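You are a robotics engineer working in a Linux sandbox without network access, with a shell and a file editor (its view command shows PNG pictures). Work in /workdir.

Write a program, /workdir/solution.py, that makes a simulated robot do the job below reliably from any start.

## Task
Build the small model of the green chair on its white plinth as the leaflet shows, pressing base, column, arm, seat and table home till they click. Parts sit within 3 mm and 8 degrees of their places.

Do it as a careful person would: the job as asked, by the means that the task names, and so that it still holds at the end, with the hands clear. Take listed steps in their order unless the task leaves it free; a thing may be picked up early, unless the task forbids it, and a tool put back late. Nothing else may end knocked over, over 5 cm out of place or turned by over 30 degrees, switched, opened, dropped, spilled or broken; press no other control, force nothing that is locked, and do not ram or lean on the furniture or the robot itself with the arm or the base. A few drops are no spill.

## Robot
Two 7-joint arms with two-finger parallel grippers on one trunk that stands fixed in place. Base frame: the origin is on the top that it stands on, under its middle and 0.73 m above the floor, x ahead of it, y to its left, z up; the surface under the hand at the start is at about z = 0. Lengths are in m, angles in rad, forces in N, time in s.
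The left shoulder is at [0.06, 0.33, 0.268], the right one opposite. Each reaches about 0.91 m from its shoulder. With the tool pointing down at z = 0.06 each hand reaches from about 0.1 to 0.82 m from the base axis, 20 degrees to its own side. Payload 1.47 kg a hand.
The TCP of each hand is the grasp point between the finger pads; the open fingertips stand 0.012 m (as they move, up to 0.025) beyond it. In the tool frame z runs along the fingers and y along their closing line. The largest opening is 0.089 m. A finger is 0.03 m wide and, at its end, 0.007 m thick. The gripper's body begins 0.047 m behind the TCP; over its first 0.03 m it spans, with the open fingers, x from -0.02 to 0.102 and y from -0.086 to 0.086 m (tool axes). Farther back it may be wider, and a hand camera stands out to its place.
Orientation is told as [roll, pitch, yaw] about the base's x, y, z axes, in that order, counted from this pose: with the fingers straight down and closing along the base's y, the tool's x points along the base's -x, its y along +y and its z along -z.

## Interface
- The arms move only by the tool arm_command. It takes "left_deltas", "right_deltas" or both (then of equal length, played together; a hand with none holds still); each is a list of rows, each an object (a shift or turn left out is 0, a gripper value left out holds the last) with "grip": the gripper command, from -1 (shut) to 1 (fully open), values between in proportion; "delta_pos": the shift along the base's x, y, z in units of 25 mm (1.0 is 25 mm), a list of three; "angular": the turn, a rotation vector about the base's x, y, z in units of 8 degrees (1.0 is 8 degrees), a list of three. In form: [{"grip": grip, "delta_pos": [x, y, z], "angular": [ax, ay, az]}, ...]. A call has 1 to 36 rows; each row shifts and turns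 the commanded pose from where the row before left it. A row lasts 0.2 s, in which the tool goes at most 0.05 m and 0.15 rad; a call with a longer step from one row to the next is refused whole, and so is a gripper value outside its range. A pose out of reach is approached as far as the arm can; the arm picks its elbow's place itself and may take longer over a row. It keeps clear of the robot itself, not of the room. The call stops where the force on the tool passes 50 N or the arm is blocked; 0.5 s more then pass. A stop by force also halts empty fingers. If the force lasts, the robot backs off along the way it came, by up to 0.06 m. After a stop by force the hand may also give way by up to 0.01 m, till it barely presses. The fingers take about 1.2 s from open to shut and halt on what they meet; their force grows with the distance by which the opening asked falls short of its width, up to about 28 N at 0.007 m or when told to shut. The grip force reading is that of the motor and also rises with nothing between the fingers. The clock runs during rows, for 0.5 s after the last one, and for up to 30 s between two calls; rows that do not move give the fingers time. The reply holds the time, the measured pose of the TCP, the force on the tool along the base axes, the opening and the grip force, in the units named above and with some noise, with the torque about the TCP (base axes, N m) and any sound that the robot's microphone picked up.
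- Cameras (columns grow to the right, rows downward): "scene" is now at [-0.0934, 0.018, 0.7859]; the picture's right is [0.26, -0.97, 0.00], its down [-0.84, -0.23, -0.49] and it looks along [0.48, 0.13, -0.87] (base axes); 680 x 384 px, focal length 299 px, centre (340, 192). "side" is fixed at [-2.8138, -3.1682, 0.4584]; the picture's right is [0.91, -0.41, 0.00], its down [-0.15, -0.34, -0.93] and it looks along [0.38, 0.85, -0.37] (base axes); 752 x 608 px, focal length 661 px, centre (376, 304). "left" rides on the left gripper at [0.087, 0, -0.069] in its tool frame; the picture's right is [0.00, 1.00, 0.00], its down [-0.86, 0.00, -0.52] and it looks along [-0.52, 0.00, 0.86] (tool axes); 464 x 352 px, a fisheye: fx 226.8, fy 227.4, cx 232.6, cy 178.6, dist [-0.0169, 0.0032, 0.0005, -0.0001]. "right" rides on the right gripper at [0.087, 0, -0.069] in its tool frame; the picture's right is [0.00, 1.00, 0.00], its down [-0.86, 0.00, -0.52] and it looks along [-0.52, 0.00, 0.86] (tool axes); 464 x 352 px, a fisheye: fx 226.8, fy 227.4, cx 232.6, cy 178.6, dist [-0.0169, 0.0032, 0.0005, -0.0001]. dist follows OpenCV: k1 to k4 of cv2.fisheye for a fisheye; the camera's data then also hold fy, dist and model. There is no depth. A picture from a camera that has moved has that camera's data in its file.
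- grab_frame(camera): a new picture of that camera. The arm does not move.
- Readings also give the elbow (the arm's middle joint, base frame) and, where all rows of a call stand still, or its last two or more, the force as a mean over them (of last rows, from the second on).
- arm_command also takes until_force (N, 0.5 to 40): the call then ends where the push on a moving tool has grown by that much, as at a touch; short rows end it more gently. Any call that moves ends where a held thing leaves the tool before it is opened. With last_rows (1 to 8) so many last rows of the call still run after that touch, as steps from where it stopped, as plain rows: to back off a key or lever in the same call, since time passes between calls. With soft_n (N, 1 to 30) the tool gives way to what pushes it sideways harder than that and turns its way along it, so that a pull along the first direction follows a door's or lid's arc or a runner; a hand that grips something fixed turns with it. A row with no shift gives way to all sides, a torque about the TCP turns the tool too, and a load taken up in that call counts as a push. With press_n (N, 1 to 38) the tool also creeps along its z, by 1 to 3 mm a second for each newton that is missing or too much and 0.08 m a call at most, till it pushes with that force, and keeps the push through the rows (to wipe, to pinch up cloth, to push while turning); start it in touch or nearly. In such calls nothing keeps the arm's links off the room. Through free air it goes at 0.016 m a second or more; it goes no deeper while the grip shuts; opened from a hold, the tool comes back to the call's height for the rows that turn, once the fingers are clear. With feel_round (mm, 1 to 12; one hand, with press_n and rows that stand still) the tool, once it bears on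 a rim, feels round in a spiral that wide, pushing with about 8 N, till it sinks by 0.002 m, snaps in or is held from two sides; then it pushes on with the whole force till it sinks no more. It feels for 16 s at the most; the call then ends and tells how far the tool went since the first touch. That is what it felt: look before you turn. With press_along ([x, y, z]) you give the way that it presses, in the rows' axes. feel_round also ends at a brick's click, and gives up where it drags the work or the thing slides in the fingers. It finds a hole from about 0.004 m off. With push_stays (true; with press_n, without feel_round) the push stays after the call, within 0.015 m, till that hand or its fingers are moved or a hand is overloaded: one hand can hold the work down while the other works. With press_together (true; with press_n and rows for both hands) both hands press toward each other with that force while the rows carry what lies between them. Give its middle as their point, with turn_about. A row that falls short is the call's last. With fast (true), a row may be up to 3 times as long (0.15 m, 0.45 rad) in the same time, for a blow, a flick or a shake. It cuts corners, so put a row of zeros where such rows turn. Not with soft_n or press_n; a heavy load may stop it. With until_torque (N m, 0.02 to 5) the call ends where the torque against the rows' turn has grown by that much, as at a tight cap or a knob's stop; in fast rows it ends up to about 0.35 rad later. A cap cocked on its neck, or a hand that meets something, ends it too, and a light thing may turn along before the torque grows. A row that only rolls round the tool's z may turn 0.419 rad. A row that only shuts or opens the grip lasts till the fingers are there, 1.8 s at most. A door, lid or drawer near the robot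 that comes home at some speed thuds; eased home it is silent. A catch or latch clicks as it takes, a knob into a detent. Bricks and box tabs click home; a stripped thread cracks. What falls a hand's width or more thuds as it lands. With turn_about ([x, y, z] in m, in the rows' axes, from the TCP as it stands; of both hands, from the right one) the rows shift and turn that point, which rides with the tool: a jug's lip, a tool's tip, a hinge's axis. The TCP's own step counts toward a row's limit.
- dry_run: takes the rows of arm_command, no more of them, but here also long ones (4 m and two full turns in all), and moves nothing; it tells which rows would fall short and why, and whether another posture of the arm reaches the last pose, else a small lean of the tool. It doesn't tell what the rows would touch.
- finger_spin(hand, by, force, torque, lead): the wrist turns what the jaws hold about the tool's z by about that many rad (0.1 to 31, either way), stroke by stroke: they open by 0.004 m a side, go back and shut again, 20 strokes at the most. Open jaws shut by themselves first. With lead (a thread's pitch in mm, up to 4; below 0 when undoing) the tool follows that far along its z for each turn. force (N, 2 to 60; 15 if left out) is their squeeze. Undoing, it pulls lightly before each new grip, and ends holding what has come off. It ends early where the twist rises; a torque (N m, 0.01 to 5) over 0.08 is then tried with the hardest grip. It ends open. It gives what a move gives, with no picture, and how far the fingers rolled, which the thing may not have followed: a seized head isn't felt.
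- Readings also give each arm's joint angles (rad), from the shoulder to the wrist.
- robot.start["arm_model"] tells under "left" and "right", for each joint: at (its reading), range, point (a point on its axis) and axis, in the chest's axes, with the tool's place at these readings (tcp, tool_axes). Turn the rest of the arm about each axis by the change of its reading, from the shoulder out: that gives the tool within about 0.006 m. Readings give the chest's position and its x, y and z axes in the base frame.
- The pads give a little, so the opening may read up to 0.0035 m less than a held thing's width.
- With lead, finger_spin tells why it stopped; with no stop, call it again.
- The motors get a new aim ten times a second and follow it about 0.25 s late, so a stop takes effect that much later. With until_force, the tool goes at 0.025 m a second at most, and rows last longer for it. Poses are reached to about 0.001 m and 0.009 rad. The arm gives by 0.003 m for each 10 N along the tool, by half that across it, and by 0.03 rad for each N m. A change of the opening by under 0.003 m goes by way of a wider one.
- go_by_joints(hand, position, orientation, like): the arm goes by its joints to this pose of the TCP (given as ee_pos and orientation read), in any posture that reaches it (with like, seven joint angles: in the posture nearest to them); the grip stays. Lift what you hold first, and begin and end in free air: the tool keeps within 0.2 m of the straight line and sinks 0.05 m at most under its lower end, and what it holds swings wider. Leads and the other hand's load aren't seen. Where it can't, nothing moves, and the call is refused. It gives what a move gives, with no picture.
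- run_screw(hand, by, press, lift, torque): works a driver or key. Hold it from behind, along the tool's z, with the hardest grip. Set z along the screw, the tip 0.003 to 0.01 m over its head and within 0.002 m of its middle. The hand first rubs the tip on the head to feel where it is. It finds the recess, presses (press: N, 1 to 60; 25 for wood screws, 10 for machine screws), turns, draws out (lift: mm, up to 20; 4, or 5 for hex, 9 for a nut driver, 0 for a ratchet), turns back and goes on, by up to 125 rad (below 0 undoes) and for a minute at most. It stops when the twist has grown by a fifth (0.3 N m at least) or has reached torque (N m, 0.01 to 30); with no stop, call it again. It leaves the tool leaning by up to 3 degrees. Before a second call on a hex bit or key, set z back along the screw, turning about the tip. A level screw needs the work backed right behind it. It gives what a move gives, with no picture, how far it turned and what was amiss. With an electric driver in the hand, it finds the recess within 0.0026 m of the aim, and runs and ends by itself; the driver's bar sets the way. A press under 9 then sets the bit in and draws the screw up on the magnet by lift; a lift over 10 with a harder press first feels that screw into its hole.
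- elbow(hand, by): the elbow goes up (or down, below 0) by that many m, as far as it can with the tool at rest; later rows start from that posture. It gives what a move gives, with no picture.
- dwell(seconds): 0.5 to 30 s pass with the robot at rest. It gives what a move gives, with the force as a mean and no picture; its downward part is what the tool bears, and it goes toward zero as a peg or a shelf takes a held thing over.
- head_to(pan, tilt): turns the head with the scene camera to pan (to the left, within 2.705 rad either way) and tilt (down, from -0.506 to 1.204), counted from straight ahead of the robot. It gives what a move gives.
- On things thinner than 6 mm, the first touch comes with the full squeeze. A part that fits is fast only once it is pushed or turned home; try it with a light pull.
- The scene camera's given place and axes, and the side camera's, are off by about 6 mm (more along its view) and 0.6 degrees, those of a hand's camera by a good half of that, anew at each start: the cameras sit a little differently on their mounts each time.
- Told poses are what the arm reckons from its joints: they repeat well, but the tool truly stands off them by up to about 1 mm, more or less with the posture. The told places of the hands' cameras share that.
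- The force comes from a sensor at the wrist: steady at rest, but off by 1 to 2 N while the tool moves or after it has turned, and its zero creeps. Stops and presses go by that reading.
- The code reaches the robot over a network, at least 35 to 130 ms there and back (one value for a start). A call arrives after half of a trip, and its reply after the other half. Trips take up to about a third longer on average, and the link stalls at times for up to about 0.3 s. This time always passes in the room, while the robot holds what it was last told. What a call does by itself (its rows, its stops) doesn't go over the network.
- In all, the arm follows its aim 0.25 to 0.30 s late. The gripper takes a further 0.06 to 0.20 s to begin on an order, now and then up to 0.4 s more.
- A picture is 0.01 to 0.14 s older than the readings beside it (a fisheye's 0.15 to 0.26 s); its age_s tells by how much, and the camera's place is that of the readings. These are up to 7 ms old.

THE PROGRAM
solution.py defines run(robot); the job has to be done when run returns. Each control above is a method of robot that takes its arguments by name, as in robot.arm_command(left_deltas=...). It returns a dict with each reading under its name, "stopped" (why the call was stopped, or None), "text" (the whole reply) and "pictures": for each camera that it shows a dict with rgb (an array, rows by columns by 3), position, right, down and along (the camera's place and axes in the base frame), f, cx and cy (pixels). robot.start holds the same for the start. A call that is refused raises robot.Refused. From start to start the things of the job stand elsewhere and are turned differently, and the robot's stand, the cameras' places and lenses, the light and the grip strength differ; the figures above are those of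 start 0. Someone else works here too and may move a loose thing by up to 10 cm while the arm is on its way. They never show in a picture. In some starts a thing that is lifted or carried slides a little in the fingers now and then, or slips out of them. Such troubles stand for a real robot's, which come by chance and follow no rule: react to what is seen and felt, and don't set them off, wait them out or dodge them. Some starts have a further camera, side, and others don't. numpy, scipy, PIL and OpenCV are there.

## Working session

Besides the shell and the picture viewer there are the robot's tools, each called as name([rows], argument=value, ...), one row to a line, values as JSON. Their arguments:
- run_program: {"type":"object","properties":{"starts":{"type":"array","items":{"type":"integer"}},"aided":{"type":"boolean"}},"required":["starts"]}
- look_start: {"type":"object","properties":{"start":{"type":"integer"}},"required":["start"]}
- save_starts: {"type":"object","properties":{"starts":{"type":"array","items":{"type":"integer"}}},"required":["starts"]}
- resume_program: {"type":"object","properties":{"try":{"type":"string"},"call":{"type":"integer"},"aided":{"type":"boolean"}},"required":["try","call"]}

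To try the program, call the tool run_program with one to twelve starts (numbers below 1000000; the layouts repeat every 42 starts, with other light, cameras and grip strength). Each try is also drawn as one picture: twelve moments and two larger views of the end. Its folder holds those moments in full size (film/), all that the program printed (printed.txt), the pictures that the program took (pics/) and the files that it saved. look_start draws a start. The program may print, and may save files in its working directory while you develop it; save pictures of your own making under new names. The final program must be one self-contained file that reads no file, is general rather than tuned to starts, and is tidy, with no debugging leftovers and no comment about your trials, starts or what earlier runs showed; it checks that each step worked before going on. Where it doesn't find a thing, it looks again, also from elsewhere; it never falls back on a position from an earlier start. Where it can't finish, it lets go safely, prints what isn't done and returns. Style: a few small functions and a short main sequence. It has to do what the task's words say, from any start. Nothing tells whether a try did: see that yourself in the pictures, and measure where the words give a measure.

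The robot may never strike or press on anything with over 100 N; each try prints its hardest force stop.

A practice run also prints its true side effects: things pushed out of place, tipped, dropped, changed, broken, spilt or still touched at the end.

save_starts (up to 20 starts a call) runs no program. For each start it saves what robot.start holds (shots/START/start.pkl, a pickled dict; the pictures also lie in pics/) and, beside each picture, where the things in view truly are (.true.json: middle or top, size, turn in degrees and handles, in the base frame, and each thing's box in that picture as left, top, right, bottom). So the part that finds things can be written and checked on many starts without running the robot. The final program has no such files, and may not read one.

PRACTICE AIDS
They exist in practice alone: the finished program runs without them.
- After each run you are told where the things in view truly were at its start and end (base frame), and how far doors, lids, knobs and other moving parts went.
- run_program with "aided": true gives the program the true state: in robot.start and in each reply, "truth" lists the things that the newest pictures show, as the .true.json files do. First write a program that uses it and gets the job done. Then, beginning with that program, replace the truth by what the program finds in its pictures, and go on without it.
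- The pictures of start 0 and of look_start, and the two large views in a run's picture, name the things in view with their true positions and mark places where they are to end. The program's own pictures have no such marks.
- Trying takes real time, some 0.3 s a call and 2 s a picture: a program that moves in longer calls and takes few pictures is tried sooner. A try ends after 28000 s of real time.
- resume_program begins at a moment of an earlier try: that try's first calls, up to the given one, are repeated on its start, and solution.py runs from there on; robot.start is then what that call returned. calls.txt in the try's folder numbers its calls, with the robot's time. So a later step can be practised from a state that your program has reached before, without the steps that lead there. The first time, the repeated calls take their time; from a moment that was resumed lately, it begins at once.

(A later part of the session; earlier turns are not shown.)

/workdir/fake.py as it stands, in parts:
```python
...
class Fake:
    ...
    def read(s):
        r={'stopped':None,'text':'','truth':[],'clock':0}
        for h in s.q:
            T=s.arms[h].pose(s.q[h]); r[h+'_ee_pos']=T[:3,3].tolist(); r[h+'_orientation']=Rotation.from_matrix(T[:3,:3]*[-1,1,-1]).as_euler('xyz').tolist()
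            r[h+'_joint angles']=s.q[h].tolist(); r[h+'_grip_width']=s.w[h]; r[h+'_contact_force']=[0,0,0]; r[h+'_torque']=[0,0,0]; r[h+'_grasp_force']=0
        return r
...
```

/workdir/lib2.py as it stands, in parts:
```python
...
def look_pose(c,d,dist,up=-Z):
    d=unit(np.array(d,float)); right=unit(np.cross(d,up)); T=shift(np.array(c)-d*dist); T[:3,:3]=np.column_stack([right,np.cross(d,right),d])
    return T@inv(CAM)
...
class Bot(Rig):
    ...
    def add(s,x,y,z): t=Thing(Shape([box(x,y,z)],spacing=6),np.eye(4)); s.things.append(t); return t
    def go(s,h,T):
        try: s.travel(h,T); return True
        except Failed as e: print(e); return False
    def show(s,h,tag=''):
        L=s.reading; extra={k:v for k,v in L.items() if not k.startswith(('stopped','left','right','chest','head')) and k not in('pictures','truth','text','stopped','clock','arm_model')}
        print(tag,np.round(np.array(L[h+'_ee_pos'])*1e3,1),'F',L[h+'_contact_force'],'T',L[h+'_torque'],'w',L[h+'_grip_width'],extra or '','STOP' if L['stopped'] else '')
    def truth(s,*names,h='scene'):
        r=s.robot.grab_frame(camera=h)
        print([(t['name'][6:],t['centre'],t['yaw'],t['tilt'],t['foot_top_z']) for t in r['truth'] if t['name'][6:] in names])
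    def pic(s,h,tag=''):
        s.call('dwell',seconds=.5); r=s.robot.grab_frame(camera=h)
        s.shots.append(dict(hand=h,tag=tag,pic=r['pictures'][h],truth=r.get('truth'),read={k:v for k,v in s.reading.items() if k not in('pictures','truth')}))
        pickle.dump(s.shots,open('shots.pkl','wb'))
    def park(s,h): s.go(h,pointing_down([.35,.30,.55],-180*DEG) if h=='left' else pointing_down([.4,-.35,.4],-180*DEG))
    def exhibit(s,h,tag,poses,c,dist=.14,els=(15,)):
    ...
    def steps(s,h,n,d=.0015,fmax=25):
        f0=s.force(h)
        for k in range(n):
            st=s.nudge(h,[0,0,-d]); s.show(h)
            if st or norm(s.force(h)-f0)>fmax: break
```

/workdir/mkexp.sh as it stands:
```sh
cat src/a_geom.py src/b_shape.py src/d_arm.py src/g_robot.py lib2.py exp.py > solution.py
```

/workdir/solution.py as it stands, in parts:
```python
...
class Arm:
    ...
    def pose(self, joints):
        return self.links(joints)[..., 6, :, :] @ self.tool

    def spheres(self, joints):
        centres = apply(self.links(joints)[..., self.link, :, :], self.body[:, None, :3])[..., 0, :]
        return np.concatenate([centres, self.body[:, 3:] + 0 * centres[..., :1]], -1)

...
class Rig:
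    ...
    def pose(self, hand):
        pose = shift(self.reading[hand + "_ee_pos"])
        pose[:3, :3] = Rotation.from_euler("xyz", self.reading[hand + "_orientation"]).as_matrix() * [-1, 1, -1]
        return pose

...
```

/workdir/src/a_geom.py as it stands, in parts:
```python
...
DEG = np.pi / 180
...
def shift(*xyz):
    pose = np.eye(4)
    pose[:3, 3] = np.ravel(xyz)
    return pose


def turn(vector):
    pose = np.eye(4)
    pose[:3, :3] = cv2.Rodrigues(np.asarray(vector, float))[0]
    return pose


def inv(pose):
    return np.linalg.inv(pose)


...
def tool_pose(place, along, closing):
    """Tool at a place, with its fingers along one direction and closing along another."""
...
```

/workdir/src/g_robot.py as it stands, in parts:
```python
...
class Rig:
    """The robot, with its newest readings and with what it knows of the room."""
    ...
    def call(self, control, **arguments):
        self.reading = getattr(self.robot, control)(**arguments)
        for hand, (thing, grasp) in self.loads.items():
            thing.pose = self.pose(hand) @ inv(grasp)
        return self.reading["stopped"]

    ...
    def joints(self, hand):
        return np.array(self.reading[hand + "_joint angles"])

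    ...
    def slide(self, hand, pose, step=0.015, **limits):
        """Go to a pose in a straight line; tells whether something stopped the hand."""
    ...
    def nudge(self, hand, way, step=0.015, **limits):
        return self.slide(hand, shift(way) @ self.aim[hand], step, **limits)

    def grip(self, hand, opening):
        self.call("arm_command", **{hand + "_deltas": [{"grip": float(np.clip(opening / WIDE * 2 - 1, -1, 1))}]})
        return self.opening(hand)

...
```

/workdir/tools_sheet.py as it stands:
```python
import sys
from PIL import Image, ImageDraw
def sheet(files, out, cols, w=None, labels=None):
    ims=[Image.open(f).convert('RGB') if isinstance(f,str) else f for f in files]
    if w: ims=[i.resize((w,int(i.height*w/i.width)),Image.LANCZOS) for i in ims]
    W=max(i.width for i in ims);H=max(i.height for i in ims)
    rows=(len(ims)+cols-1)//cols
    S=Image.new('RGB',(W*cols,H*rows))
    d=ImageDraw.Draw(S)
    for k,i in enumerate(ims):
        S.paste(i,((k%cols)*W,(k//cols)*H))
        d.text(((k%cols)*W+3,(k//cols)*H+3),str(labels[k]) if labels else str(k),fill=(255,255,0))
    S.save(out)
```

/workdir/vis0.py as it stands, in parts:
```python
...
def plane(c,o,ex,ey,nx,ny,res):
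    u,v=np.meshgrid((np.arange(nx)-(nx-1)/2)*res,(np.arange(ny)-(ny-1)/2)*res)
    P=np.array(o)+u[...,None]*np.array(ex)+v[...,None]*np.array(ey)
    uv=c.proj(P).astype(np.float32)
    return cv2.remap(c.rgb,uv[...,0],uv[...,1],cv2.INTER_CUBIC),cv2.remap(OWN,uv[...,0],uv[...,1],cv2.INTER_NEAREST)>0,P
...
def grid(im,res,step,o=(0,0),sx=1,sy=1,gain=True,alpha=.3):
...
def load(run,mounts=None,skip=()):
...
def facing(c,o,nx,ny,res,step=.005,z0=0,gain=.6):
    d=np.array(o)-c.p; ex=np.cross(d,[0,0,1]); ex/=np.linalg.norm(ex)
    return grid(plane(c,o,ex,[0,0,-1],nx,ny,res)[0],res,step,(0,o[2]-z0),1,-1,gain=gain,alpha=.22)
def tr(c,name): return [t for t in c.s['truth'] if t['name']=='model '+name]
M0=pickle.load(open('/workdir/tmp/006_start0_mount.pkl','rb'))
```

```bash
cd /workdir; cat > exp.py <<'E'
def run(robot):
    b=Bot(robot); h='left'
    b.add((370,490),(304,418),(0,42)); b.add((480,521),(302,420),(0,137))
    b.add((330,500),(20,190),(0,76))
    b.park('right')
    for az,el in ((75,-.5),(100,-.9)):
        if b.go(h,look_pose([.34,.443,.065],[np.cos(az*DEG),np.sin(az*DEG),el],.15)): b.pic(h,'column close')
    b.grip(h,.025)
    lean=20*DEG; z=np.array([0,np.sin(lean),-np.cos(lean)])
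    G=tool_pose(np.array([.340,.443,.078])-z*.0245,z,-X)
    b.go(h,shift(0,0,.05)@G); b.slide(h,G,until_force=4); b.show(h); b.pic(h,'column pre')
    b.grip(h,0); b.show(h); b.pic(h,'column held'); b.nudge(h,[0,0,.04]); b.show(h); b.nudge(h,[0,-.05,.08]); b.truth('column')
    c=np.array([.33,.10,.30]); rel=shift(-.340,-.443,-.051)@G
    b.exhibit(h,'column',[shift(c)@turn(Z*a*DEG)@rel for a in (90,135)],c,dist=.13,els=(-10,25))
    b.go(h,shift(.410,.104,.14)@turn(Z*90*DEG)@rel); b.truth('column'); b.show(h)
E
sh mkexp.sh; python fake.py "{'left':[-0.5,-0.5,0.3,1.6,0.2,1.9,0]}" 2>&1 | tail -20
```

```text
 [340.  434.6 101. ] F [0, 0, 0] T [0, 0, 0] w 0.025  
 [340.  434.6 101. ] F [0, 0, 0] T [0, 0, 0] w 0.008  
 [340.  434.6 141. ] F [0, 0, 0] T [0, 0, 0] w 0.008  
[]
the right arm finds no free way
[]
 [418.3 103.9 190. ] F [0, 0, 0] T [0, 0, 0] w 0.008  
```

resume_program(try="012_start0", call=144, aided=true)

```text
start 0: the program ran to its end; ended at 224 s after 37 calls; force stops 0; side effects: model column is still touched; picture: runs/013_start0/film.png
truly, at the start (base frame, m): model castor middle [0.177, 0.325, 0.011], turned -102.0 degrees; model castor middle [0.279, 0.225, 0.011], turned 33.0 degrees; model castor middle [0.163, -0.056, 0.011], turned -21.0 degrees; model castor middle [0.239, 0.105, 0.024], turned 111.0 degrees; model castor middle [0.157, 0.253, 0.011], turned -165.0 degrees; model tablet middle [0.276, -0.086, 0.03], turned -90.0 degrees; model bottle middle [0.224, 0.179, 0.035], turned -9.0 degrees; model sign middle [0.228, -0.086, 0.027], turned -90.0 degrees; model star base middle [0.439, -0.164, 0.022], turned -93.0 degrees; model column middle [0.34, 0.443, 0.051], turned -91.0 degrees; model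 swing arm middle [0.128, 0.104, 0.043], turned -117.0 degrees; model seat middle [0.445, 0.361, 0.077], turned -91.0 degrees; model table middle [0.272, -0.216, 0.027], turned -90.0 degrees; leaflet middle [0.635, 0.104, 0.133], turned -90.0 degrees; model parts board middle [0.377, 0.372, 0.014], turned -91.0 degrees; castor strip middle [0.239, 0.104, 0.007], turned -90.0 degrees
truly, at the end (base frame, m): model castor middle [0.433, 0.028, 0.027], turned -169.0 degrees; model castor middle [0.345, 0.151, 0.027], turned -22.0 degrees; model castor middle [0.489, 0.104, 0.027], turned -114.0 degrees; model castor middle [0.434, 0.18, 0.027], turned 117.0 degrees; model castor middle [0.344, 0.057, 0.027], turned 126.0 degrees; model tablet middle [0.276, -0.086, 0.03], turned -90.0 degrees; model bottle middle [0.224, 0.179, 0.035], turned -9.0 degrees; model sign middle [0.31, 0.104, 0.031], turned -90.0 degrees; model star base middle [0.417, 0.104, 0.054], turned -90.0 degrees; model column middle [0.41, 0.103, 0.14], turned 0.0 degrees; model swing arm middle [0.128, 0.104, 0.043], turned -117.0 degrees; model seat middle [0.445, 0.361, 0.077], turned -91.0 degrees; model table middle [0.272, -0.215, 0.027], turned -90.0 degrees; leaflet middle [0.635, 0.104, 0.133], turned -90.0 degrees; castor strip middle [0.239, 0.104, 0.007], turned -90.0 degrees; lamp post middle [0.434, -0.401, 0.097], turned -90.0 degrees
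 [340.3 434.4 100.6] F [0.0, 0.1, 0.2] T [-0.02, 0.0, 0.0] w 0.0248  
 [340.5 434.4 100.9] F [0.1, -0.1, 0.0] T [0.01, 0.02, 0.01] w 0.0072  
 [340.2 434.2 141.3] F [0.2, 0.2, 0.3] T [-0.05, 0.03, 0.01] w 0.0072  
[('column', [0.34, 0.393, 0.172], -91.0, 0, [0.132, 0.211])]
the right arm finds no free way
[('column', [0.41, 0.103, 0.14], 0.0, 0, [0.101, 0.179])]
 [418.3 103.4 189.6] F [-2.5, 0.2, 1.0] T [-0.03, -0.4, 0.02] w 0.0072
```

```bash
cd /workdir; tail -2 runs/013_start0/calls.txt; cat > tmp/k.py <<'E'
import sys; sys.path.insert(0,'.')
from vis0 import *
C=load('013_start0',M0)
print([(c.hand,c.tag,[t['centre'] for t in tr(c,'column')]) for c in C])
ims=[Image.fromarray(c.rgb) for c in C]
sheet(ims,'tmp/s.png',3)
sheet([facing(C[0],[.34,.443,.051],260,700,.00013,z0=.0115),facing(C[4],[.33,.10,.30],260,700,.00013,z0=.2605),facing(C[5],[.33,.10,.30],260,700,.00013,z0=.2605)],'tmp/s1.png',3)
E
python tmp/k.py
```

```text
180 223.9 s go_by_joints
181 223.9 s grab_frame
[('left', 'column close', [[0.34, 0.443, 0.051]]), ('left', 'column close', [[0.34, 0.443, 0.051]]), ('left', 'column pre', [[0.34, 0.443, 0.051]]), ('left', 'column held', [[0.34, 0.443, 0.051]]), ('right', 'column 25', [[0.33, 0.1, 0.301]]), ('right', 'column 25', [[0.33, 0.1, 0.301]]), ('left', 'column own', [[0.33, 0.1, 0.301]])]
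```

View /workdir/tmp/s.png

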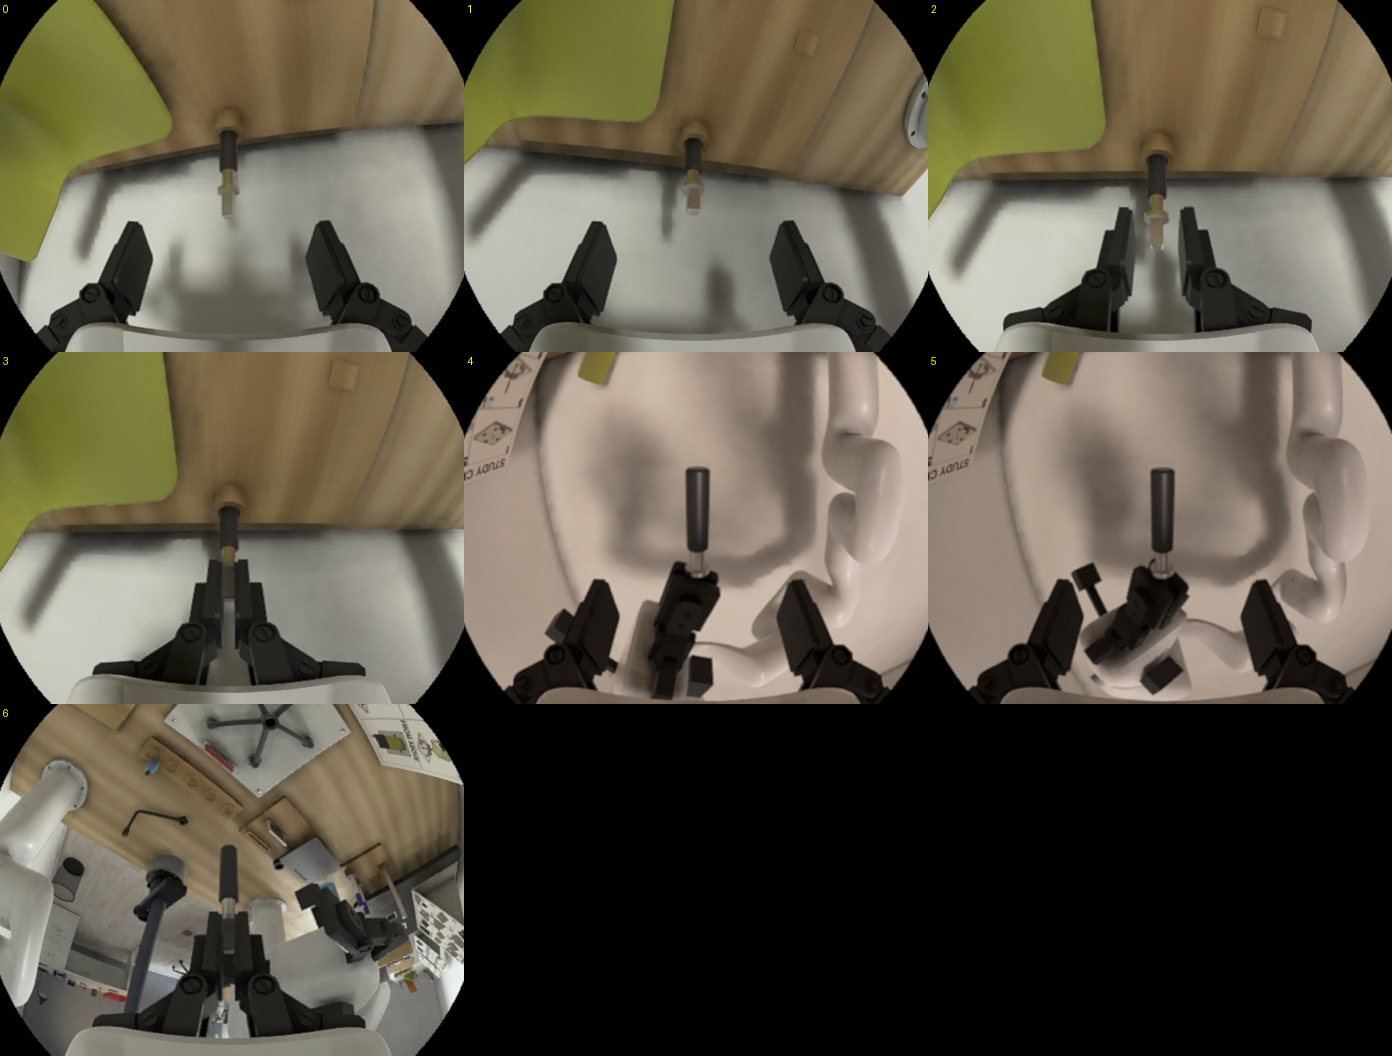

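View /workdir/tmp/s1.png

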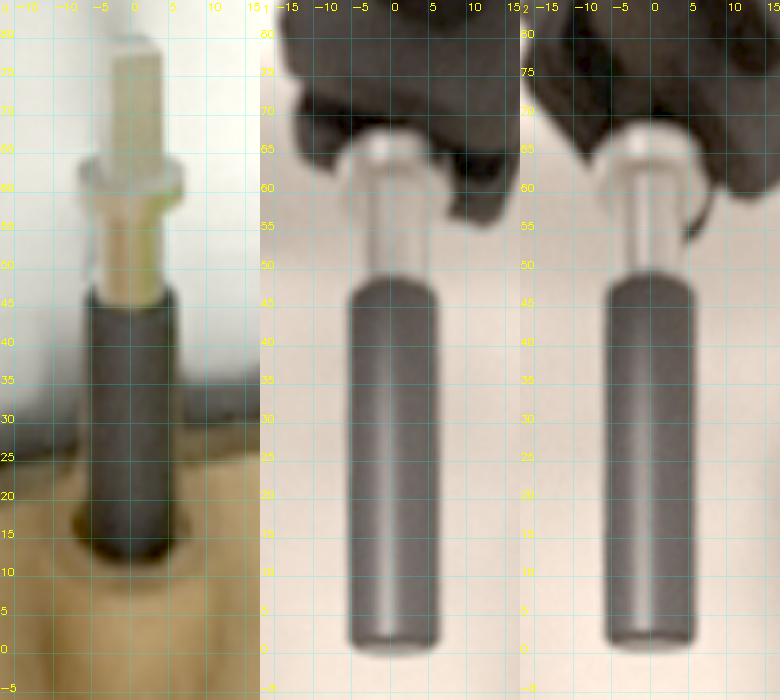

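```bash
cd /workdir; cat > exp.py <<'E'
def run(robot):
    b=Bot(robot); h='left'
    P=shift(.410,.104,0); rot=lambda a: P@turn(Z*a*DEG)@inv(P)
    b.slide(h,shift(0,0.0005,-.02)@rot(30)@b.aim[h]); b.show(h)
    b.nudge(h,[0,0,-.04],until_force=6); b.show(h); b.truth('column')
    if 'heard' not in b.reading:
        b.steps(h,3,.001)
        for k in range(10):
            if b.reading.get('heard'): break
            b.slide(h,rot(-3)@b.aim[h]); b.show(h); b.truth('column')
    b.truth('column'); b.grip(h,.025); b.truth('column'); b.nudge(h,[0,0,.05]); b.truth('column','star base'); b.pic(h,'column set')
E
sh mkexp.sh
```

```text
(no output)
```

resume_program(try="013_start0", call=180, aided=true)

```text
start 0: the program ran to its end; ended at 242 s after 33 calls; force stops 0; side effects: none; picture: runs/014_start0/film.png
truly, at the start (base frame, m): model castor middle [0.177, 0.325, 0.011], turned -102.0 degrees; model castor middle [0.279, 0.225, 0.011], turned 33.0 degrees; model castor middle [0.163, -0.056, 0.011], turned -21.0 degrees; model castor middle [0.239, 0.105, 0.024], turned 111.0 degrees; model castor middle [0.157, 0.253, 0.011], turned -165.0 degrees; model tablet middle [0.276, -0.086, 0.03], turned -90.0 degrees; model bottle middle [0.224, 0.179, 0.035], turned -9.0 degrees; model sign middle [0.228, -0.086, 0.027], turned -90.0 degrees; model star base middle [0.439, -0.164, 0.022], turned -93.0 degrees; model column middle [0.34, 0.443, 0.051], turned -91.0 degrees; model swing arm middle [0.128, 0.104, 0.043], turned -117.0 degrees; model seat middle [0.445, 0.361, 0.077], turned -91.0 degrees; model table middle [0.272, -0.216, 0.027], turned -90.0 degrees; leaflet middle [0.635, 0.104, 0.133], turned -90.0 degrees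; model parts board middle [0.377, 0.372, 0.014], turned -91.0 degrees; castor strip middle [0.239, 0.104, 0.007], turned -90.0 degrees
truly, at the end (base frame, m): model castor middle [0.433, 0.028, 0.027], turned -169.0 degrees; model castor middle [0.345, 0.151, 0.027], turned -22.0 degrees; model castor middle [0.489, 0.104, 0.027], turned -114.0 degrees; model castor middle [0.434, 0.18, 0.027], turned 117.0 degrees; model castor middle [0.344, 0.057, 0.027], turned 126.0 degrees; model tablet middle [0.276, -0.086, 0.03], turned -90.0 degrees; model bottle middle [0.224, 0.179, 0.035], turned -9.0 degrees; model sign middle [0.31, 0.104, 0.031], turned -90.0 degrees; model star base middle [0.417, 0.104, 0.054], turned -90.0 degrees; model column middle [0.409, 0.104, 0.09], turned 1.0 degrees; model swing arm middle [0.128, 0.104, 0.043], turned -117.0 degrees; model seat middle [0.445, 0.361, 0.077], turned -91.0 degrees; model table middle [0.272, -0.215, 0.027], turned -90.0 degrees; leaflet middle [0.635, 0.104, 0.133], turned -90.0 degrees; castor strip middle [0.239, 0.104, 0.007], turned -90.0 degrees; lamp post middle [0.434, -0.401, 0.097], turned -90.0 degrees
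 [417.3 108.5 170.5] F [-2.3, 0.2, 0.9] T [-0.01, -0.36, 0.07] w 0.0072  
 [417.4 108.4 161.9] F [-0.6, -0.4, 0.4] T [-0.04, 0.07, 0.0] w 0.0068  STOP
[('column', [0.41, 0.104, 0.112], 30.0, 1, [0.073, 0.152])]
 [417.6 108.5 160.6] F [-0.2, -0.2, -0.3] T [-0.05, 0.07, 0.0] w 0.0068  
 [417.4 108.5 159.6] F [-0.2, -0.5, -0.3] T [0.03, 0.04, -0.02] w 0.0068  
 [417.3 108.5 159.5] F [0.1, -0.4, -0.3] T [0.03, 0.04, -0.02] w 0.0068  
 [417.5 108.2 159. ] F [-1.1, -0.8, 0.0] T [-0.03, 0.17, -0.01] w 0.0068  
[('column', [0.41, 0.104, 0.11], 27.0, 1, [0.07, 0.149])]
 [417.6 108.  158.8] F [-1.6, -0.6, 0.4] T [0.01, 0.03, 0.01] w 0.0068  
[('column', [0.41, 0.104, 0.109], 24.0, 0, [0.07, 0.149])]
 [417.9 107.8 158.7] F [-0.8, -0.8, -0.4] T [-0.02, 0.03, 0.0] w 0.0068  
[('column', [0.41, 0.105, 0.109], 21.0, 1, [0.07, 0.149])]
 [418.3 106.9 158.3] F [-1.2, -1.2, -0.1] T [0.01, 0.07, -0.02] w 0.0068  
[('column', [0.41, 0.104, 0.109], 18.0, 1, [0.07, 0.148])]
 [418.3 106.8 159.2] F [-0.8, -0.9, 0.3] T [0.01, 0.0, -0.01] w 0.0068  
[('column', [0.41, 0.104, 0.11], 15.0, 1, [0.07, 0.149])]
 [418.3 106.2 158.7] F [-1.4, -1.0, 0.4] T [-0.06, 0.1, 0.0] w 0.0068  
[('column', [0.41, 0.104, 0.11], 12.0, 1, [0.07, 0.149])]
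 [418.1 106.1 158.7] F [-1.7, -0.5, 0.0] T [-0.03, 0.05, 0.0] w 0.0068  
[('column', [0.41, 0.104, 0.109], 9.0, 0, [0.07, 0.149])]
 [418.7 105.9 158.4] F [-1.8, -0.9, 0.2] T [-0.05, 0.15, 0.0] w 0.0068  
[('column', [0.41, 0.105, 0.109], 6.0, 1, [0.07, 0.149])]
 [418.5 104.9 159.2] F [-1.8, -0.1, -0.1] T [0.05, 0.21, -0.01] w 0.0068  
[('column', [0.41, 0.104, 0.11], 3.0, 1, [0.07, 0.149])]
 [418.5 104.7 159.1] F [-1.6, -0.6, -0.1] T [-0.03, 0.12, 0.0] w 0.0068  
[('column', [0.41, 0.104, 0.11], 0.0, 1, [0.07, 0.149])]
[('column', [0.41, 0.104, 0.11], 0.0, 1, [0.07, 0.149])]
[('column', [0.409, 0.104, 0.09], 1.0, 0, [0.051, 0.129])]
[('star base', [0.417, 0.104, 0.054], -90.0, 0, [0.032, 0.076]), ('column', [0.409, 0.104, 0.09], 1.0, 0, [0.051, 0.129])]
```

```bash
cd /workdir; tail -1 runs/014_start0/calls.txt; sed -i "s/'STOP' if L\['stopped'\] else ''/(L['stopped'] or '')[:60]/" lib2.py; cat > exp.py <<'E'
def run(robot):
    b=Bot(robot); h='left'
    P=shift(.410,.104,0); rot=lambda a: P@turn(Z*a*DEG)@inv(P)
    b.nudge(h,[0,0,-.070]); b.grip(h,0); b.show(h)
    b.slide(h,rot(30)@b.aim[h]); b.truth('column')
    b.steps(h,8,.001,12); b.truth('column')
    for k in range(10):
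        if b.reading.get('heard'): break
        b.slide(h,rot(-3)@b.aim[h]); b.show(h); b.truth('column')
    b.truth('column'); b.grip(h,.025); b.nudge(h,[0,0,.05]); b.truth('column','star base'); b.pic(h,'column set')
E
sh mkexp.sh
```

```text
213 241.8 s grab_frame
```

resume_program(try="014_start0", call=211, aided=true)

```text
start 0: the program ran to its end; ended at 264 s after 38 calls; force stops 0; side effects: none; picture: runs/015_start0/film.png
truly, at the start (base frame, m): model castor middle [0.177, 0.325, 0.011], turned -102.0 degrees; model castor middle [0.279, 0.225, 0.011], turned 33.0 degrees; model castor middle [0.163, -0.056, 0.011], turned -21.0 degrees; model castor middle [0.239, 0.105, 0.024], turned 111.0 degrees; model castor middle [0.157, 0.253, 0.011], turned -165.0 degrees; model tablet middle [0.276, -0.086, 0.03], turned -90.0 degrees; model bottle middle [0.224, 0.179, 0.035], turned -9.0 degrees; model sign middle [0.228, -0.086, 0.027], turned -90.0 degrees; model star base middle [0.439, -0.164, 0.022], turned -93.0 degrees; model column middle [0.34, 0.443, 0.051], turned -91.0 degrees; model swing arm middle [0.128, 0.104, 0.043], turned -117.0 degrees; model seat middle [0.445, 0.361, 0.077], turned -91.0 degrees; model table middle [0.272, -0.216, 0.027], turned -90.0 degrees; leaflet middle [0.635, 0.104, 0.133], turned -90.0 degrees; model parts board middle [0.377, 0.372, 0.014], turned -91.0 degrees; castor strip middle [0.239, 0.104, 0.007], turned -90.0 degrees
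truly, at the end (base frame, m): model castor middle [0.433, 0.028, 0.027], turned -169.0 degrees; model castor middle [0.345, 0.151, 0.027], turned -22.0 degrees; model castor middle [0.489, 0.104, 0.027], turned -114.0 degrees; model castor middle [0.434, 0.18, 0.027], turned 117.0 degrees; model castor middle [0.344, 0.057, 0.027], turned 126.0 degrees; model tablet middle [0.276, -0.086, 0.03], turned -90.0 degrees; model bottle middle [0.224, 0.179, 0.035], turned -9.0 degrees; model sign middle [0.31, 0.104, 0.031], turned -90.0 degrees; model star base middle [0.417, 0.104, 0.054], turned -90.0 degrees; model column middle [0.409, 0.104, 0.089], turned 31.0 degrees; model swing arm middle [0.128, 0.104, 0.043], turned -117.0 degrees; model seat middle [0.445, 0.361, 0.077], turned -91.0 degrees; model table middle [0.272, -0.215, 0.027], turned -90.0 degrees; leaflet middle [0.635, 0.104, 0.133], turned -90.0 degrees; castor strip middle [0.239, 0.104, 0.007], turned -90.0 degrees; lamp post middle [0.434, -0.401, 0.097], turned -90.0 degrees
 [418.6 104.7 138.8] F [0.3, -0.5, 0.1] T [0.08, 0.04, -0.02] w 0.0072  
[('column', [0.409, 0.104, 0.09], 31.0, 0, [0.05, 0.129])]
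 [417.6 108.6 138.6] F [-0.6, 0.2, 2.0] T [0.06, 0.02, -0.01] w 0.0072  
 [417.9 108.9 137.6] F [-0.8, 0.3, 3.3] T [0.09, 0.06, -0.03] w 0.0072 {'heard': 'snap'} 
 [417.8 108.8 137.6] F [-0.8, 0.5, 2.9] T [0.09, 0.03, -0.01] w 0.0072  
 [418.  108.8 137.6] F [-2.5, 1.0, 7.4] T [0.06, 0.08, 0.0] w 0.0072  
 [417.9 108.8 137.6] F [-1.7, 1.6, 9.1] T [0.09, 0.12, -0.01] w 0.0072  
 [417.9 108.8 137.6] F [-1.8, 1.5, 9.0] T [0.08, 0.1, -0.01] w 0.0072  
 [418.  108.7 137.6] F [-3.7, 2.7, 13.9] T [0.11, 0.16, 0.0] w 0.0072  
[('column', [0.409, 0.104, 0.089], 31.0, 0, [0.049, 0.128])]
 [418.2 108.4 137.5] F [-3.6, 1.8, 13.9] T [0.03, 0.17, 0.21] w 0.0072  
[('column', [0.409, 0.104, 0.089], 31.0, 0, [0.049, 0.128])]
 [418.  108.2 137.5] F [-2.2, 1.7, 11.6] T [0.11, 0.13, 0.18] w 0.0076  
[('column', [0.409, 0.104, 0.089], 31.0, 0, [0.049, 0.128])]
 [418.3 107.8 137.4] F [-2.4, 0.5, 11.5] T [0.1, 0.16, 0.18] w 0.0079  
[('column', [0.409, 0.104, 0.089], 31.0, 0, [0.049, 0.128])]
 [418.6 107.4 137.3] F [-2.0, 1.1, 11.2] T [0.08, 0.21, 0.17] w 0.0083  
[('column', [0.409, 0.104, 0.089], 31.0, 0, [0.049, 0.128])]
 [419.  106.7 137.3] F [-2.2, 1.1, 11.7] T [0.09, 0.23, 0.17] w 0.0083  
[('column', [0.409, 0.104, 0.089], 31.0, 0, [0.049, 0.128])]
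 [419.2 106.2 137.2] F [-1.9, 1.2, 11.1] T [0.07, 0.19, 0.15] w 0.0086  
[('column', [0.409, 0.104, 0.089], 31.0, 0, [0.049, 0.128])]
 [419.1 105.7 137. ] F [-2.4, 1.4, 12.4] T [0.09, 0.21, 0.13] w 0.0094  
[('column', [0.409, 0.104, 0.089], 31.0, 0, [0.049, 0.128])]
 [419.3 105.2 136.9] F [-2.4, 1.1, 11.5] T [0.07, 0.17, 0.15] w 0.0094  
[('column', [0.409, 0.104, 0.089], 31.0, 0, [0.049, 0.128])]
 [419.6 104.7 136.8] F [-1.9, 1.1, 11.1] T [0.08, 0.2, 0.12] w 0.0094  
[('column', [0.409, 0.104, 0.089], 31.0, 0, [0.049, 0.128])]
 [419.6 104.2 136.7] F [-1.4, -0.1, 10.3] T [0.01, 0.17, 0.16] w 0.0097  
[('column', [0.409, 0.104, 0.089], 31.0, 0, [0.049, 0.128])]
[('column', [0.409, 0.104, 0.089], 31.0, 0, [0.049, 0.128])]
[('star base', [0.417, 0.104, 0.054], -90.0, 0, [0.032, 0.076]), ('column', [0.409, 0.104, 0.089], 31.0, 0, [0.049, 0.128])]
```

```bash
cd /workdir; cat > tmp/k.py <<'E'
import sys; sys.path.insert(0,'.')
from vis0 import *
C=load('006_start0')
ims=[]
for i in (32,33,35):
    im=plane(C[i],[.13,.095,.006],[0,-1,0],[-1,0,0],700,400,.0002)[0]
    ims.append(grid(im,.0002,.01,(.095,.13),-1,-1,gain=.6))
o=np.array([.128,.104,.045]); ex=np.array([-.445,.895,0])
ims.append(grid(plane(C[34],o,ex,[0,0,-1],700,500,.0002)[0],.0002,.01,(0,.045),1,-1,gain=.6))
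sheet(ims,'tmp/s1.png',2)
E
python tmp/k.py
```

```text
(no output)
```

View /workdir/tmp/s1.png

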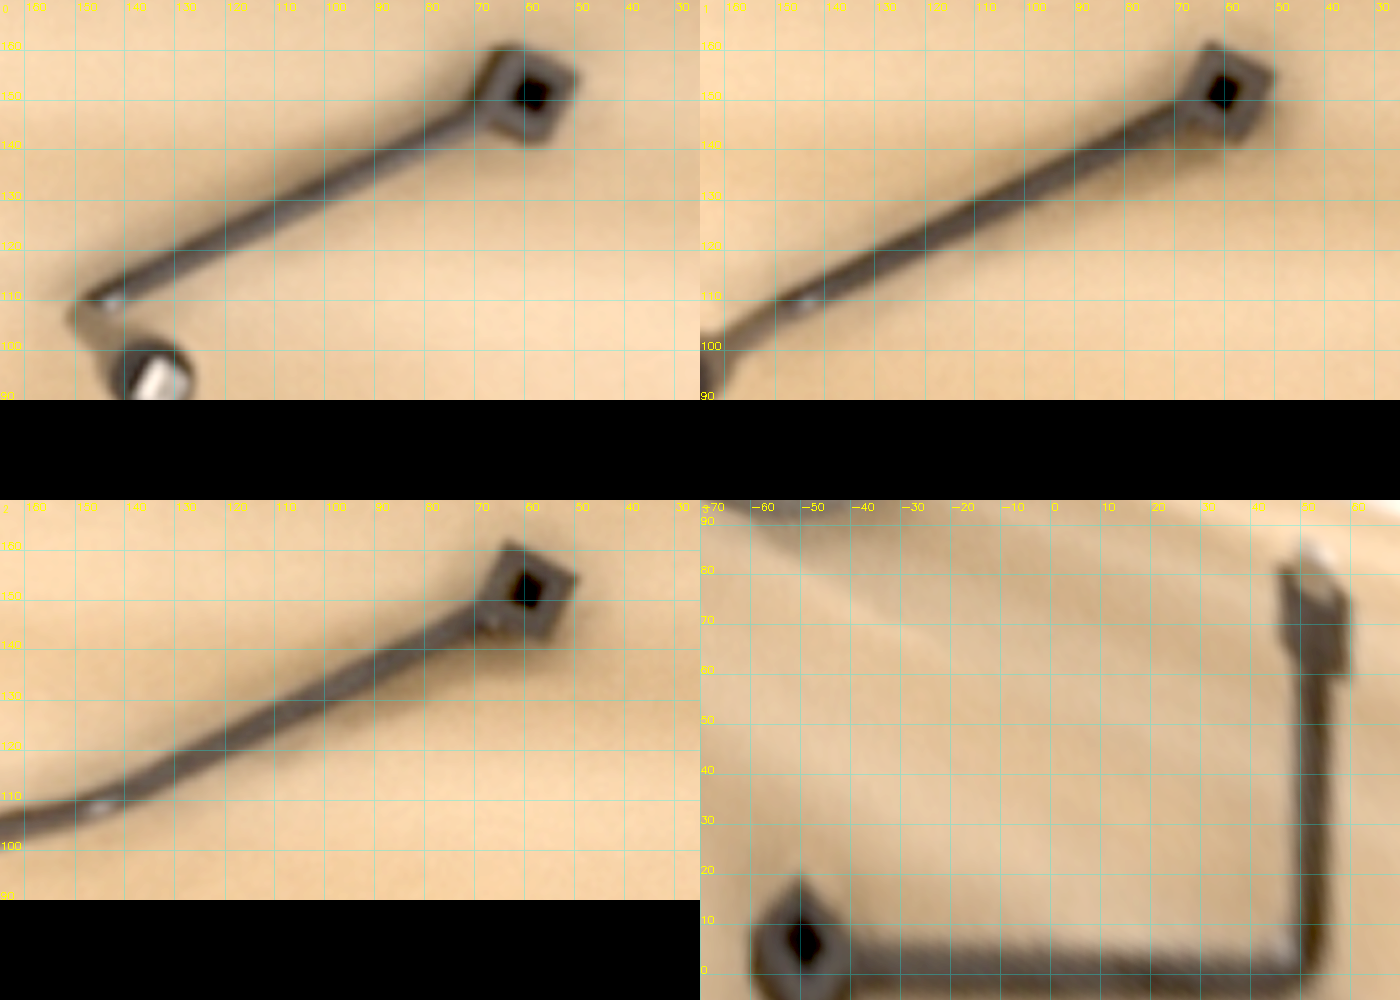

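```bash
cd /workdir; cat > exp.py <<'E'
def run(robot):
    b=Bot(robot); h='left'
    b.nudge(h,[0,0,-.070]); b.grip(h,0); b.nudge(h,[0,0,-.006],until_force=8); b.show(h); b.grip(h,.025); b.nudge(h,[0,0,.05]); b.truth('column')
    b.add((370,490),(304,418),(0,42)); b.add((480,521),(302,420),(0,137))
    b.add((330,500),(20,190),(0,76)); b.add((403,417),(97,111),(0,129))
    b.park(h); h='right'
    u=np.array([np.cos(116*DEG),np.sin(116*DEG),0]); ring=np.array([.1515,.0602,0]); P=shift(ring)@turn(-27*DEG*Z)
    b.grip(h,.025)
    G=tool_pose(ring+u*.030+Z*.0250,-Z,np.cross(Z,-u))
    print(G[:3,0])
    b.go(h,shift(0,0,.08)@G); b.slide(h,G,until_force=4); b.show(h); b.pic(h,'arm pre')
    b.grip(h,0); b.show(h); b.pic(h,'arm held'); b.nudge(h,[0,0,.08]); b.truth('swing arm')
    rel=inv(P)@G; c=np.array([.33,.0,.30])
    mid=shift(.04,-.03,-.04)
    b.exhibit(h,'arm',[shift(c)@turn(Z*a*DEG)@mid@rel for a in (37,0,-53)],c,dist=.15,els=(0,25))
    b.go(h,shift(.410,.104,.15)@rel); b.truth('swing arm'); b.show(h); b.pic(h,'arm over')
E
sh mkexp.sh; python fake.py "{'left':[-0.5,-0.5,0.3,1.6,0.2,1.9,0],'right':[0,-0.5,0,1.6,0,1.9,0]}" 2>&1 | tail -20
```

```text
 [361.7 310.3 454.2] F [0, 0, 0] T [0, 0, 0] w 0.008  
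[]
[-0.43837115  0.89879405  0.        ]
 [138.2  87.   25. ] F [0, 0, 0] T [0, 0, 0] w 0.025  
 [138.2  87.   25. ] F [0, 0, 0] T [0, 0, 0] w 0.008  
[]
the left arm finds no free way
[]
 [386.  122.1 175. ] F [0, 0, 0] T [0, 0, 0] w 0.008  
```

```bash
cd /workdir; sed -i 's/np.cross(Z,-u))/np.cross(Z,u))/' exp.py; sh mkexp.sh; python fake.py "{'left':[-0.5,-0.5,0.3,1.6,0.2,1.9,0],'right':[0,-0.5,0,1.6,0,1.9,0]}" 2>&1 | tail -20
```

```text
 [361.7 310.3 454.2] F [0, 0, 0] T [0, 0, 0] w 0.008  
[]
[ 0.43837115 -0.89879405  0.        ]
 [138.2  87.   25. ] F [0, 0, 0] T [0, 0, 0] w 0.025  
 [138.2  87.   25. ] F [0, 0, 0] T [0, 0, 0] w 0.008  
[]
the left arm finds no free way
[]
 [386.  122.1 175. ] F [0, 0, 0] T [0, 0, 0] w 0.008  
```

resume_program(try="014_start0", call=211, aided=true)

```text
start 0: the program ran to its end; ended at 311 s after 48 calls; force stops 0; side effects: model arm is still touched; picture: runs/016_start0/film.png
truly, at the start (base frame, m): model castor middle [0.177, 0.325, 0.011], turned -102.0 degrees; model castor middle [0.279, 0.225, 0.011], turned 33.0 degrees; model castor middle [0.163, -0.056, 0.011], turned -21.0 degrees; model castor middle [0.239, 0.105, 0.024], turned 111.0 degrees; model castor middle [0.157, 0.253, 0.011], turned -165.0 degrees; model tablet middle [0.276, -0.086, 0.03], turned -90.0 degrees; model bottle middle [0.224, 0.179, 0.035], turned -9.0 degrees; model sign middle [0.228, -0.086, 0.027], turned -90.0 degrees; model star base middle [0.439, -0.164, 0.022], turned -93.0 degrees; model column middle [0.34, 0.443, 0.051], turned -91.0 degrees; model swing arm middle [0.128, 0.104, 0.043], turned -117.0 degrees; model seat middle [0.445, 0.361, 0.077], turned -91.0 degrees; model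 table middle [0.272, -0.216, 0.027], turned -90.0 degrees; leaflet middle [0.635, 0.104, 0.133], turned -90.0 degrees; model parts board middle [0.377, 0.372, 0.014], turned -91.0 degrees; castor strip middle [0.239, 0.104, 0.007], turned -90.0 degrees
truly, at the end (base frame, m): model castor middle [0.433, 0.028, 0.027], turned -169.0 degrees; model castor middle [0.489, 0.104, 0.027], turned -114.0 degrees; model castor middle [0.434, 0.18, 0.027], turned 117.0 degrees; model castor middle [0.344, 0.057, 0.027], turned 126.0 degrees; model tablet middle [0.276, -0.086, 0.03], turned -90.0 degrees; model bottle middle [0.224, 0.179, 0.035], turned -9.0 degrees; model sign middle [0.31, 0.104, 0.031], turned -90.0 degrees; model star base middle [0.417, 0.104, 0.054], turned -90.0 degrees; model column middle [0.409, 0.104, 0.089], turned 1.0 degrees; model swing arm middle [0.37, 0.133, 0.194], turned -90.0 degrees; model seat middle [0.445, 0.361, 0.077], turned -91.0 degrees; model table middle [0.272, -0.215, 0.027], turned -90.0 degrees; castor strip middle [0.239, 0.104, 0.007], turned -90.0 degrees; leaflet middle [0.635, 0.104, 0.133], turned -90.0 degrees; model parts board middle [0.377, 0.372, 0.014], turned -91.0 degrees; model table rest middle [0.274, -0.169, 0.014], turned -90.0 degrees
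 [419.  104.3 137.5] F [-0.2, 0.0, 0.4] T [-0.01, -0.01, 0.02] w 0.0072 {'heard': 'snap'} stopped in row 1 (left hand): the force on the tool changed 
[('column', [0.409, 0.104, 0.089], 1.0, 0, [0.049, 0.128])]
[ 0.43837115 -0.89879405  0.        ]
 [138.5  87.1  25.3] F [-0.2, 0.1, 0.2] T [-0.01, -0.02, 0.01] w 0.0248  
 [138.4  87.   25.3] F [-0.2, 0.2, 0.1] T [-0.03, -0.02, 0.01] w 0.0068  
[('swing arm', [0.128, 0.105, 0.123], -117.0, 2, [0.076, 0.169])]
the left arm finds no free way
SWING STOPPED left stopped (left hand): the arm was blocked (forearm on something outside); the commanded pose is now the measured one [0.792, -0.351, -0.353, 1.503, -2.131, -0.728, -0.559]
[('swing arm', [0.37, 0.133, 0.193], -90.0, 2, [0.147, 0.24])]
 [386.3 122.3 175.2] F [-0.2, 0.3, -0.2] T [-0.05, -0.02, 0.0] w 0.0068 {'hardest press of base, trunk or arm so far': '42 N', 'stops so far': 1}
```

```bash
cd /workdir; tail -32 runs/016_start0/calls.txt | tr '\n' ';'; cat > tmp/k.py <<'E'
import sys; sys.path.insert(0,'.')
from solution import *; import solution as S
from fake import Fake
b=Bot(Fake(S))
q=np.array([0.792, -0.351, -0.353, 1.503, -2.131, -0.728, -0.559])
sp=b.arms['left'].spheres(q)
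for l,s in zip(b.arms['left'].link,sp): print(l,(s*1e3).round(), round((s[1]+s[3])*1e3))
print(b.arms['left'].pose(q).round(3))
E
python tmp/k.py
```

```text
228 265.0 s arm_command;229 265.1 s grab_frame;230 267.8 s go_by_joints;231 269.6 s arm_command;232 272.8 s go_by_joints;233 275.6 s go_by_joints;234 277.5 s go_by_joints;235 279.9 s go_by_joints;236 282.5 s go_by_joints;237 284.4 s go_by_joints;238 286.2 s go_by_joints;239 287.3 s dwell;240 287.4 s grab_frame;241 288.9 s go_by_joints;242 289.9 s dwell;243 290.0 s grab_frame;244 291.8 s go_by_joints;245 292.9 s dwell;246 292.9 s grab_frame;247 294.0 s dwell;248 294.1 s grab_frame;249 296.2 s go_by_joints;250 297.9 s go_by_joints;251 299.7 s go_by_joints;252 301.4 s go_by_joints;253 303.2 s go_by_joints;254 304.9 s go_by_joints;255 307.9 s go_by_joints;256 309.6 s go_by_joints;257 309.6 s grab_frame;258 310.7 s dwell;259 310.7 s grab_frame;0 [ 60. 330. -12.  64.] 394
0 [ 60. 330.  58.  50.] 380
0 [ 60. 330. 108.  50.] 380
0 [ 60. 330. 158.  50.] 380
0 [ 60. 330. 213.  52.] 382
0 [ 60. 330. 268.  62.] 392
1 [ 25. 295. 268.  52.] 347
1 [ -0. 270. 268.  52.] 322
1 [-17. 280. 320.  48.] 328
1 [-23. 301. 371.  52.] 353
1 [  4. 330. 376.  52.] 382
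1 [ 30. 360. 385.  58.] 418
1 [ 18. 373. 432.  48.] 421
2 [  7. 384. 474.  50.] 434
2 [ 15. 386. 519.  52.] 438
2 [ 34. 382. 560.  54.] 436
2 [ 52. 417. 555.  46.] 463
3 [ 71. 455. 551.  48.] 503
3 [ 96. 452. 600.  44.] 496
3 [117. 443. 650.  48.] 491
3 [103. 406. 660.  46.] 452
3 [ 89. 369. 666.  52.] 421
3 [136. 348. 688.  45.] 393
4 [178. 330. 707.  44.] 374
4 [216. 313. 724.  44.] 357
4 [244. 288. 769.  40.] 328
4 [281. 267. 798.  44.] 311
5 [306. 280. 755.  43.] 323
5 [326. 289. 721.  45.] 334
5 [289. 269. 712.  45.] 314
5 [244. 249. 721.  52.] 301
5 [268. 206. 723.  43.] 249
5 [288. 171. 724.  43.] 214
[[-0.354  0.797  0.49   0.368]
 [-0.232  0.433 -0.871  0.029]
 [-0.906 -0.422  0.031  0.729]
 [ 0.     0.     0.     1.   ]]
```

View /workdir/runs/016_start0/film.png

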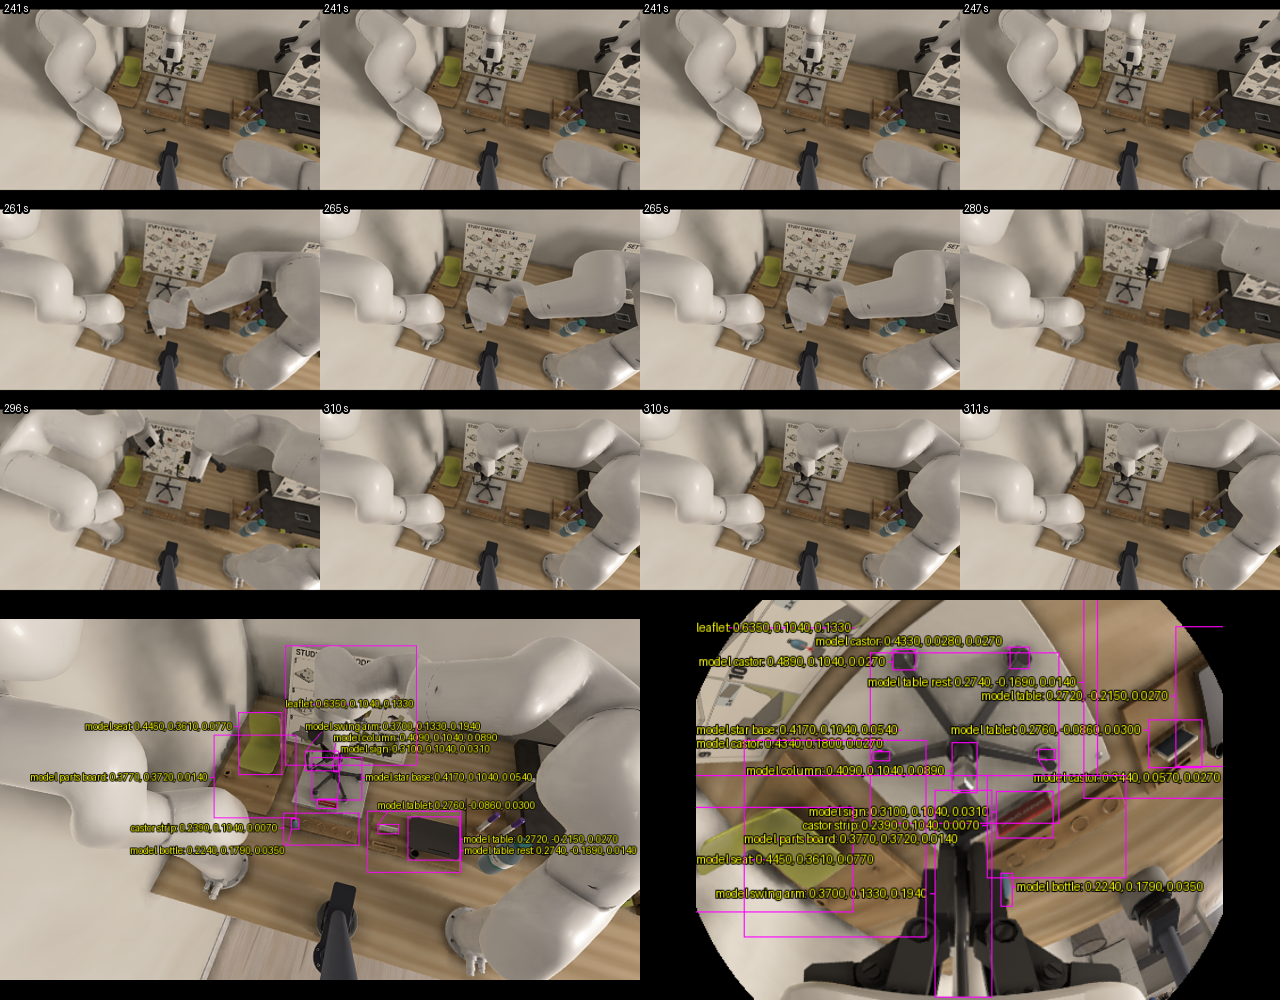

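```bash
cd /workdir; python - <<'E'
s=open('lib2.py').read()
s+='''    def call(s,control,**k):
        if control=='go_by_joints': q0=s.joints(k['hand']); t0=s.reading['clock']
        r=Rig.call(s,control,**k)
        if control=='go_by_joints':
            q=s.joints(k['hand']); open('swings.txt','a').write(repr((k['hand'],q0.tolist(),np.round(k['like'],3).tolist(),q.tolist(),round(s.reading['clock']-t0,2),r,s.reading['text'][:300] if abs(q-k['like']).max()>.03 else ''))+'\\n')
        return r
'''
open('lib2.py','w').write(s)
E
sh mkexp.sh
```

```text
(no output)
```

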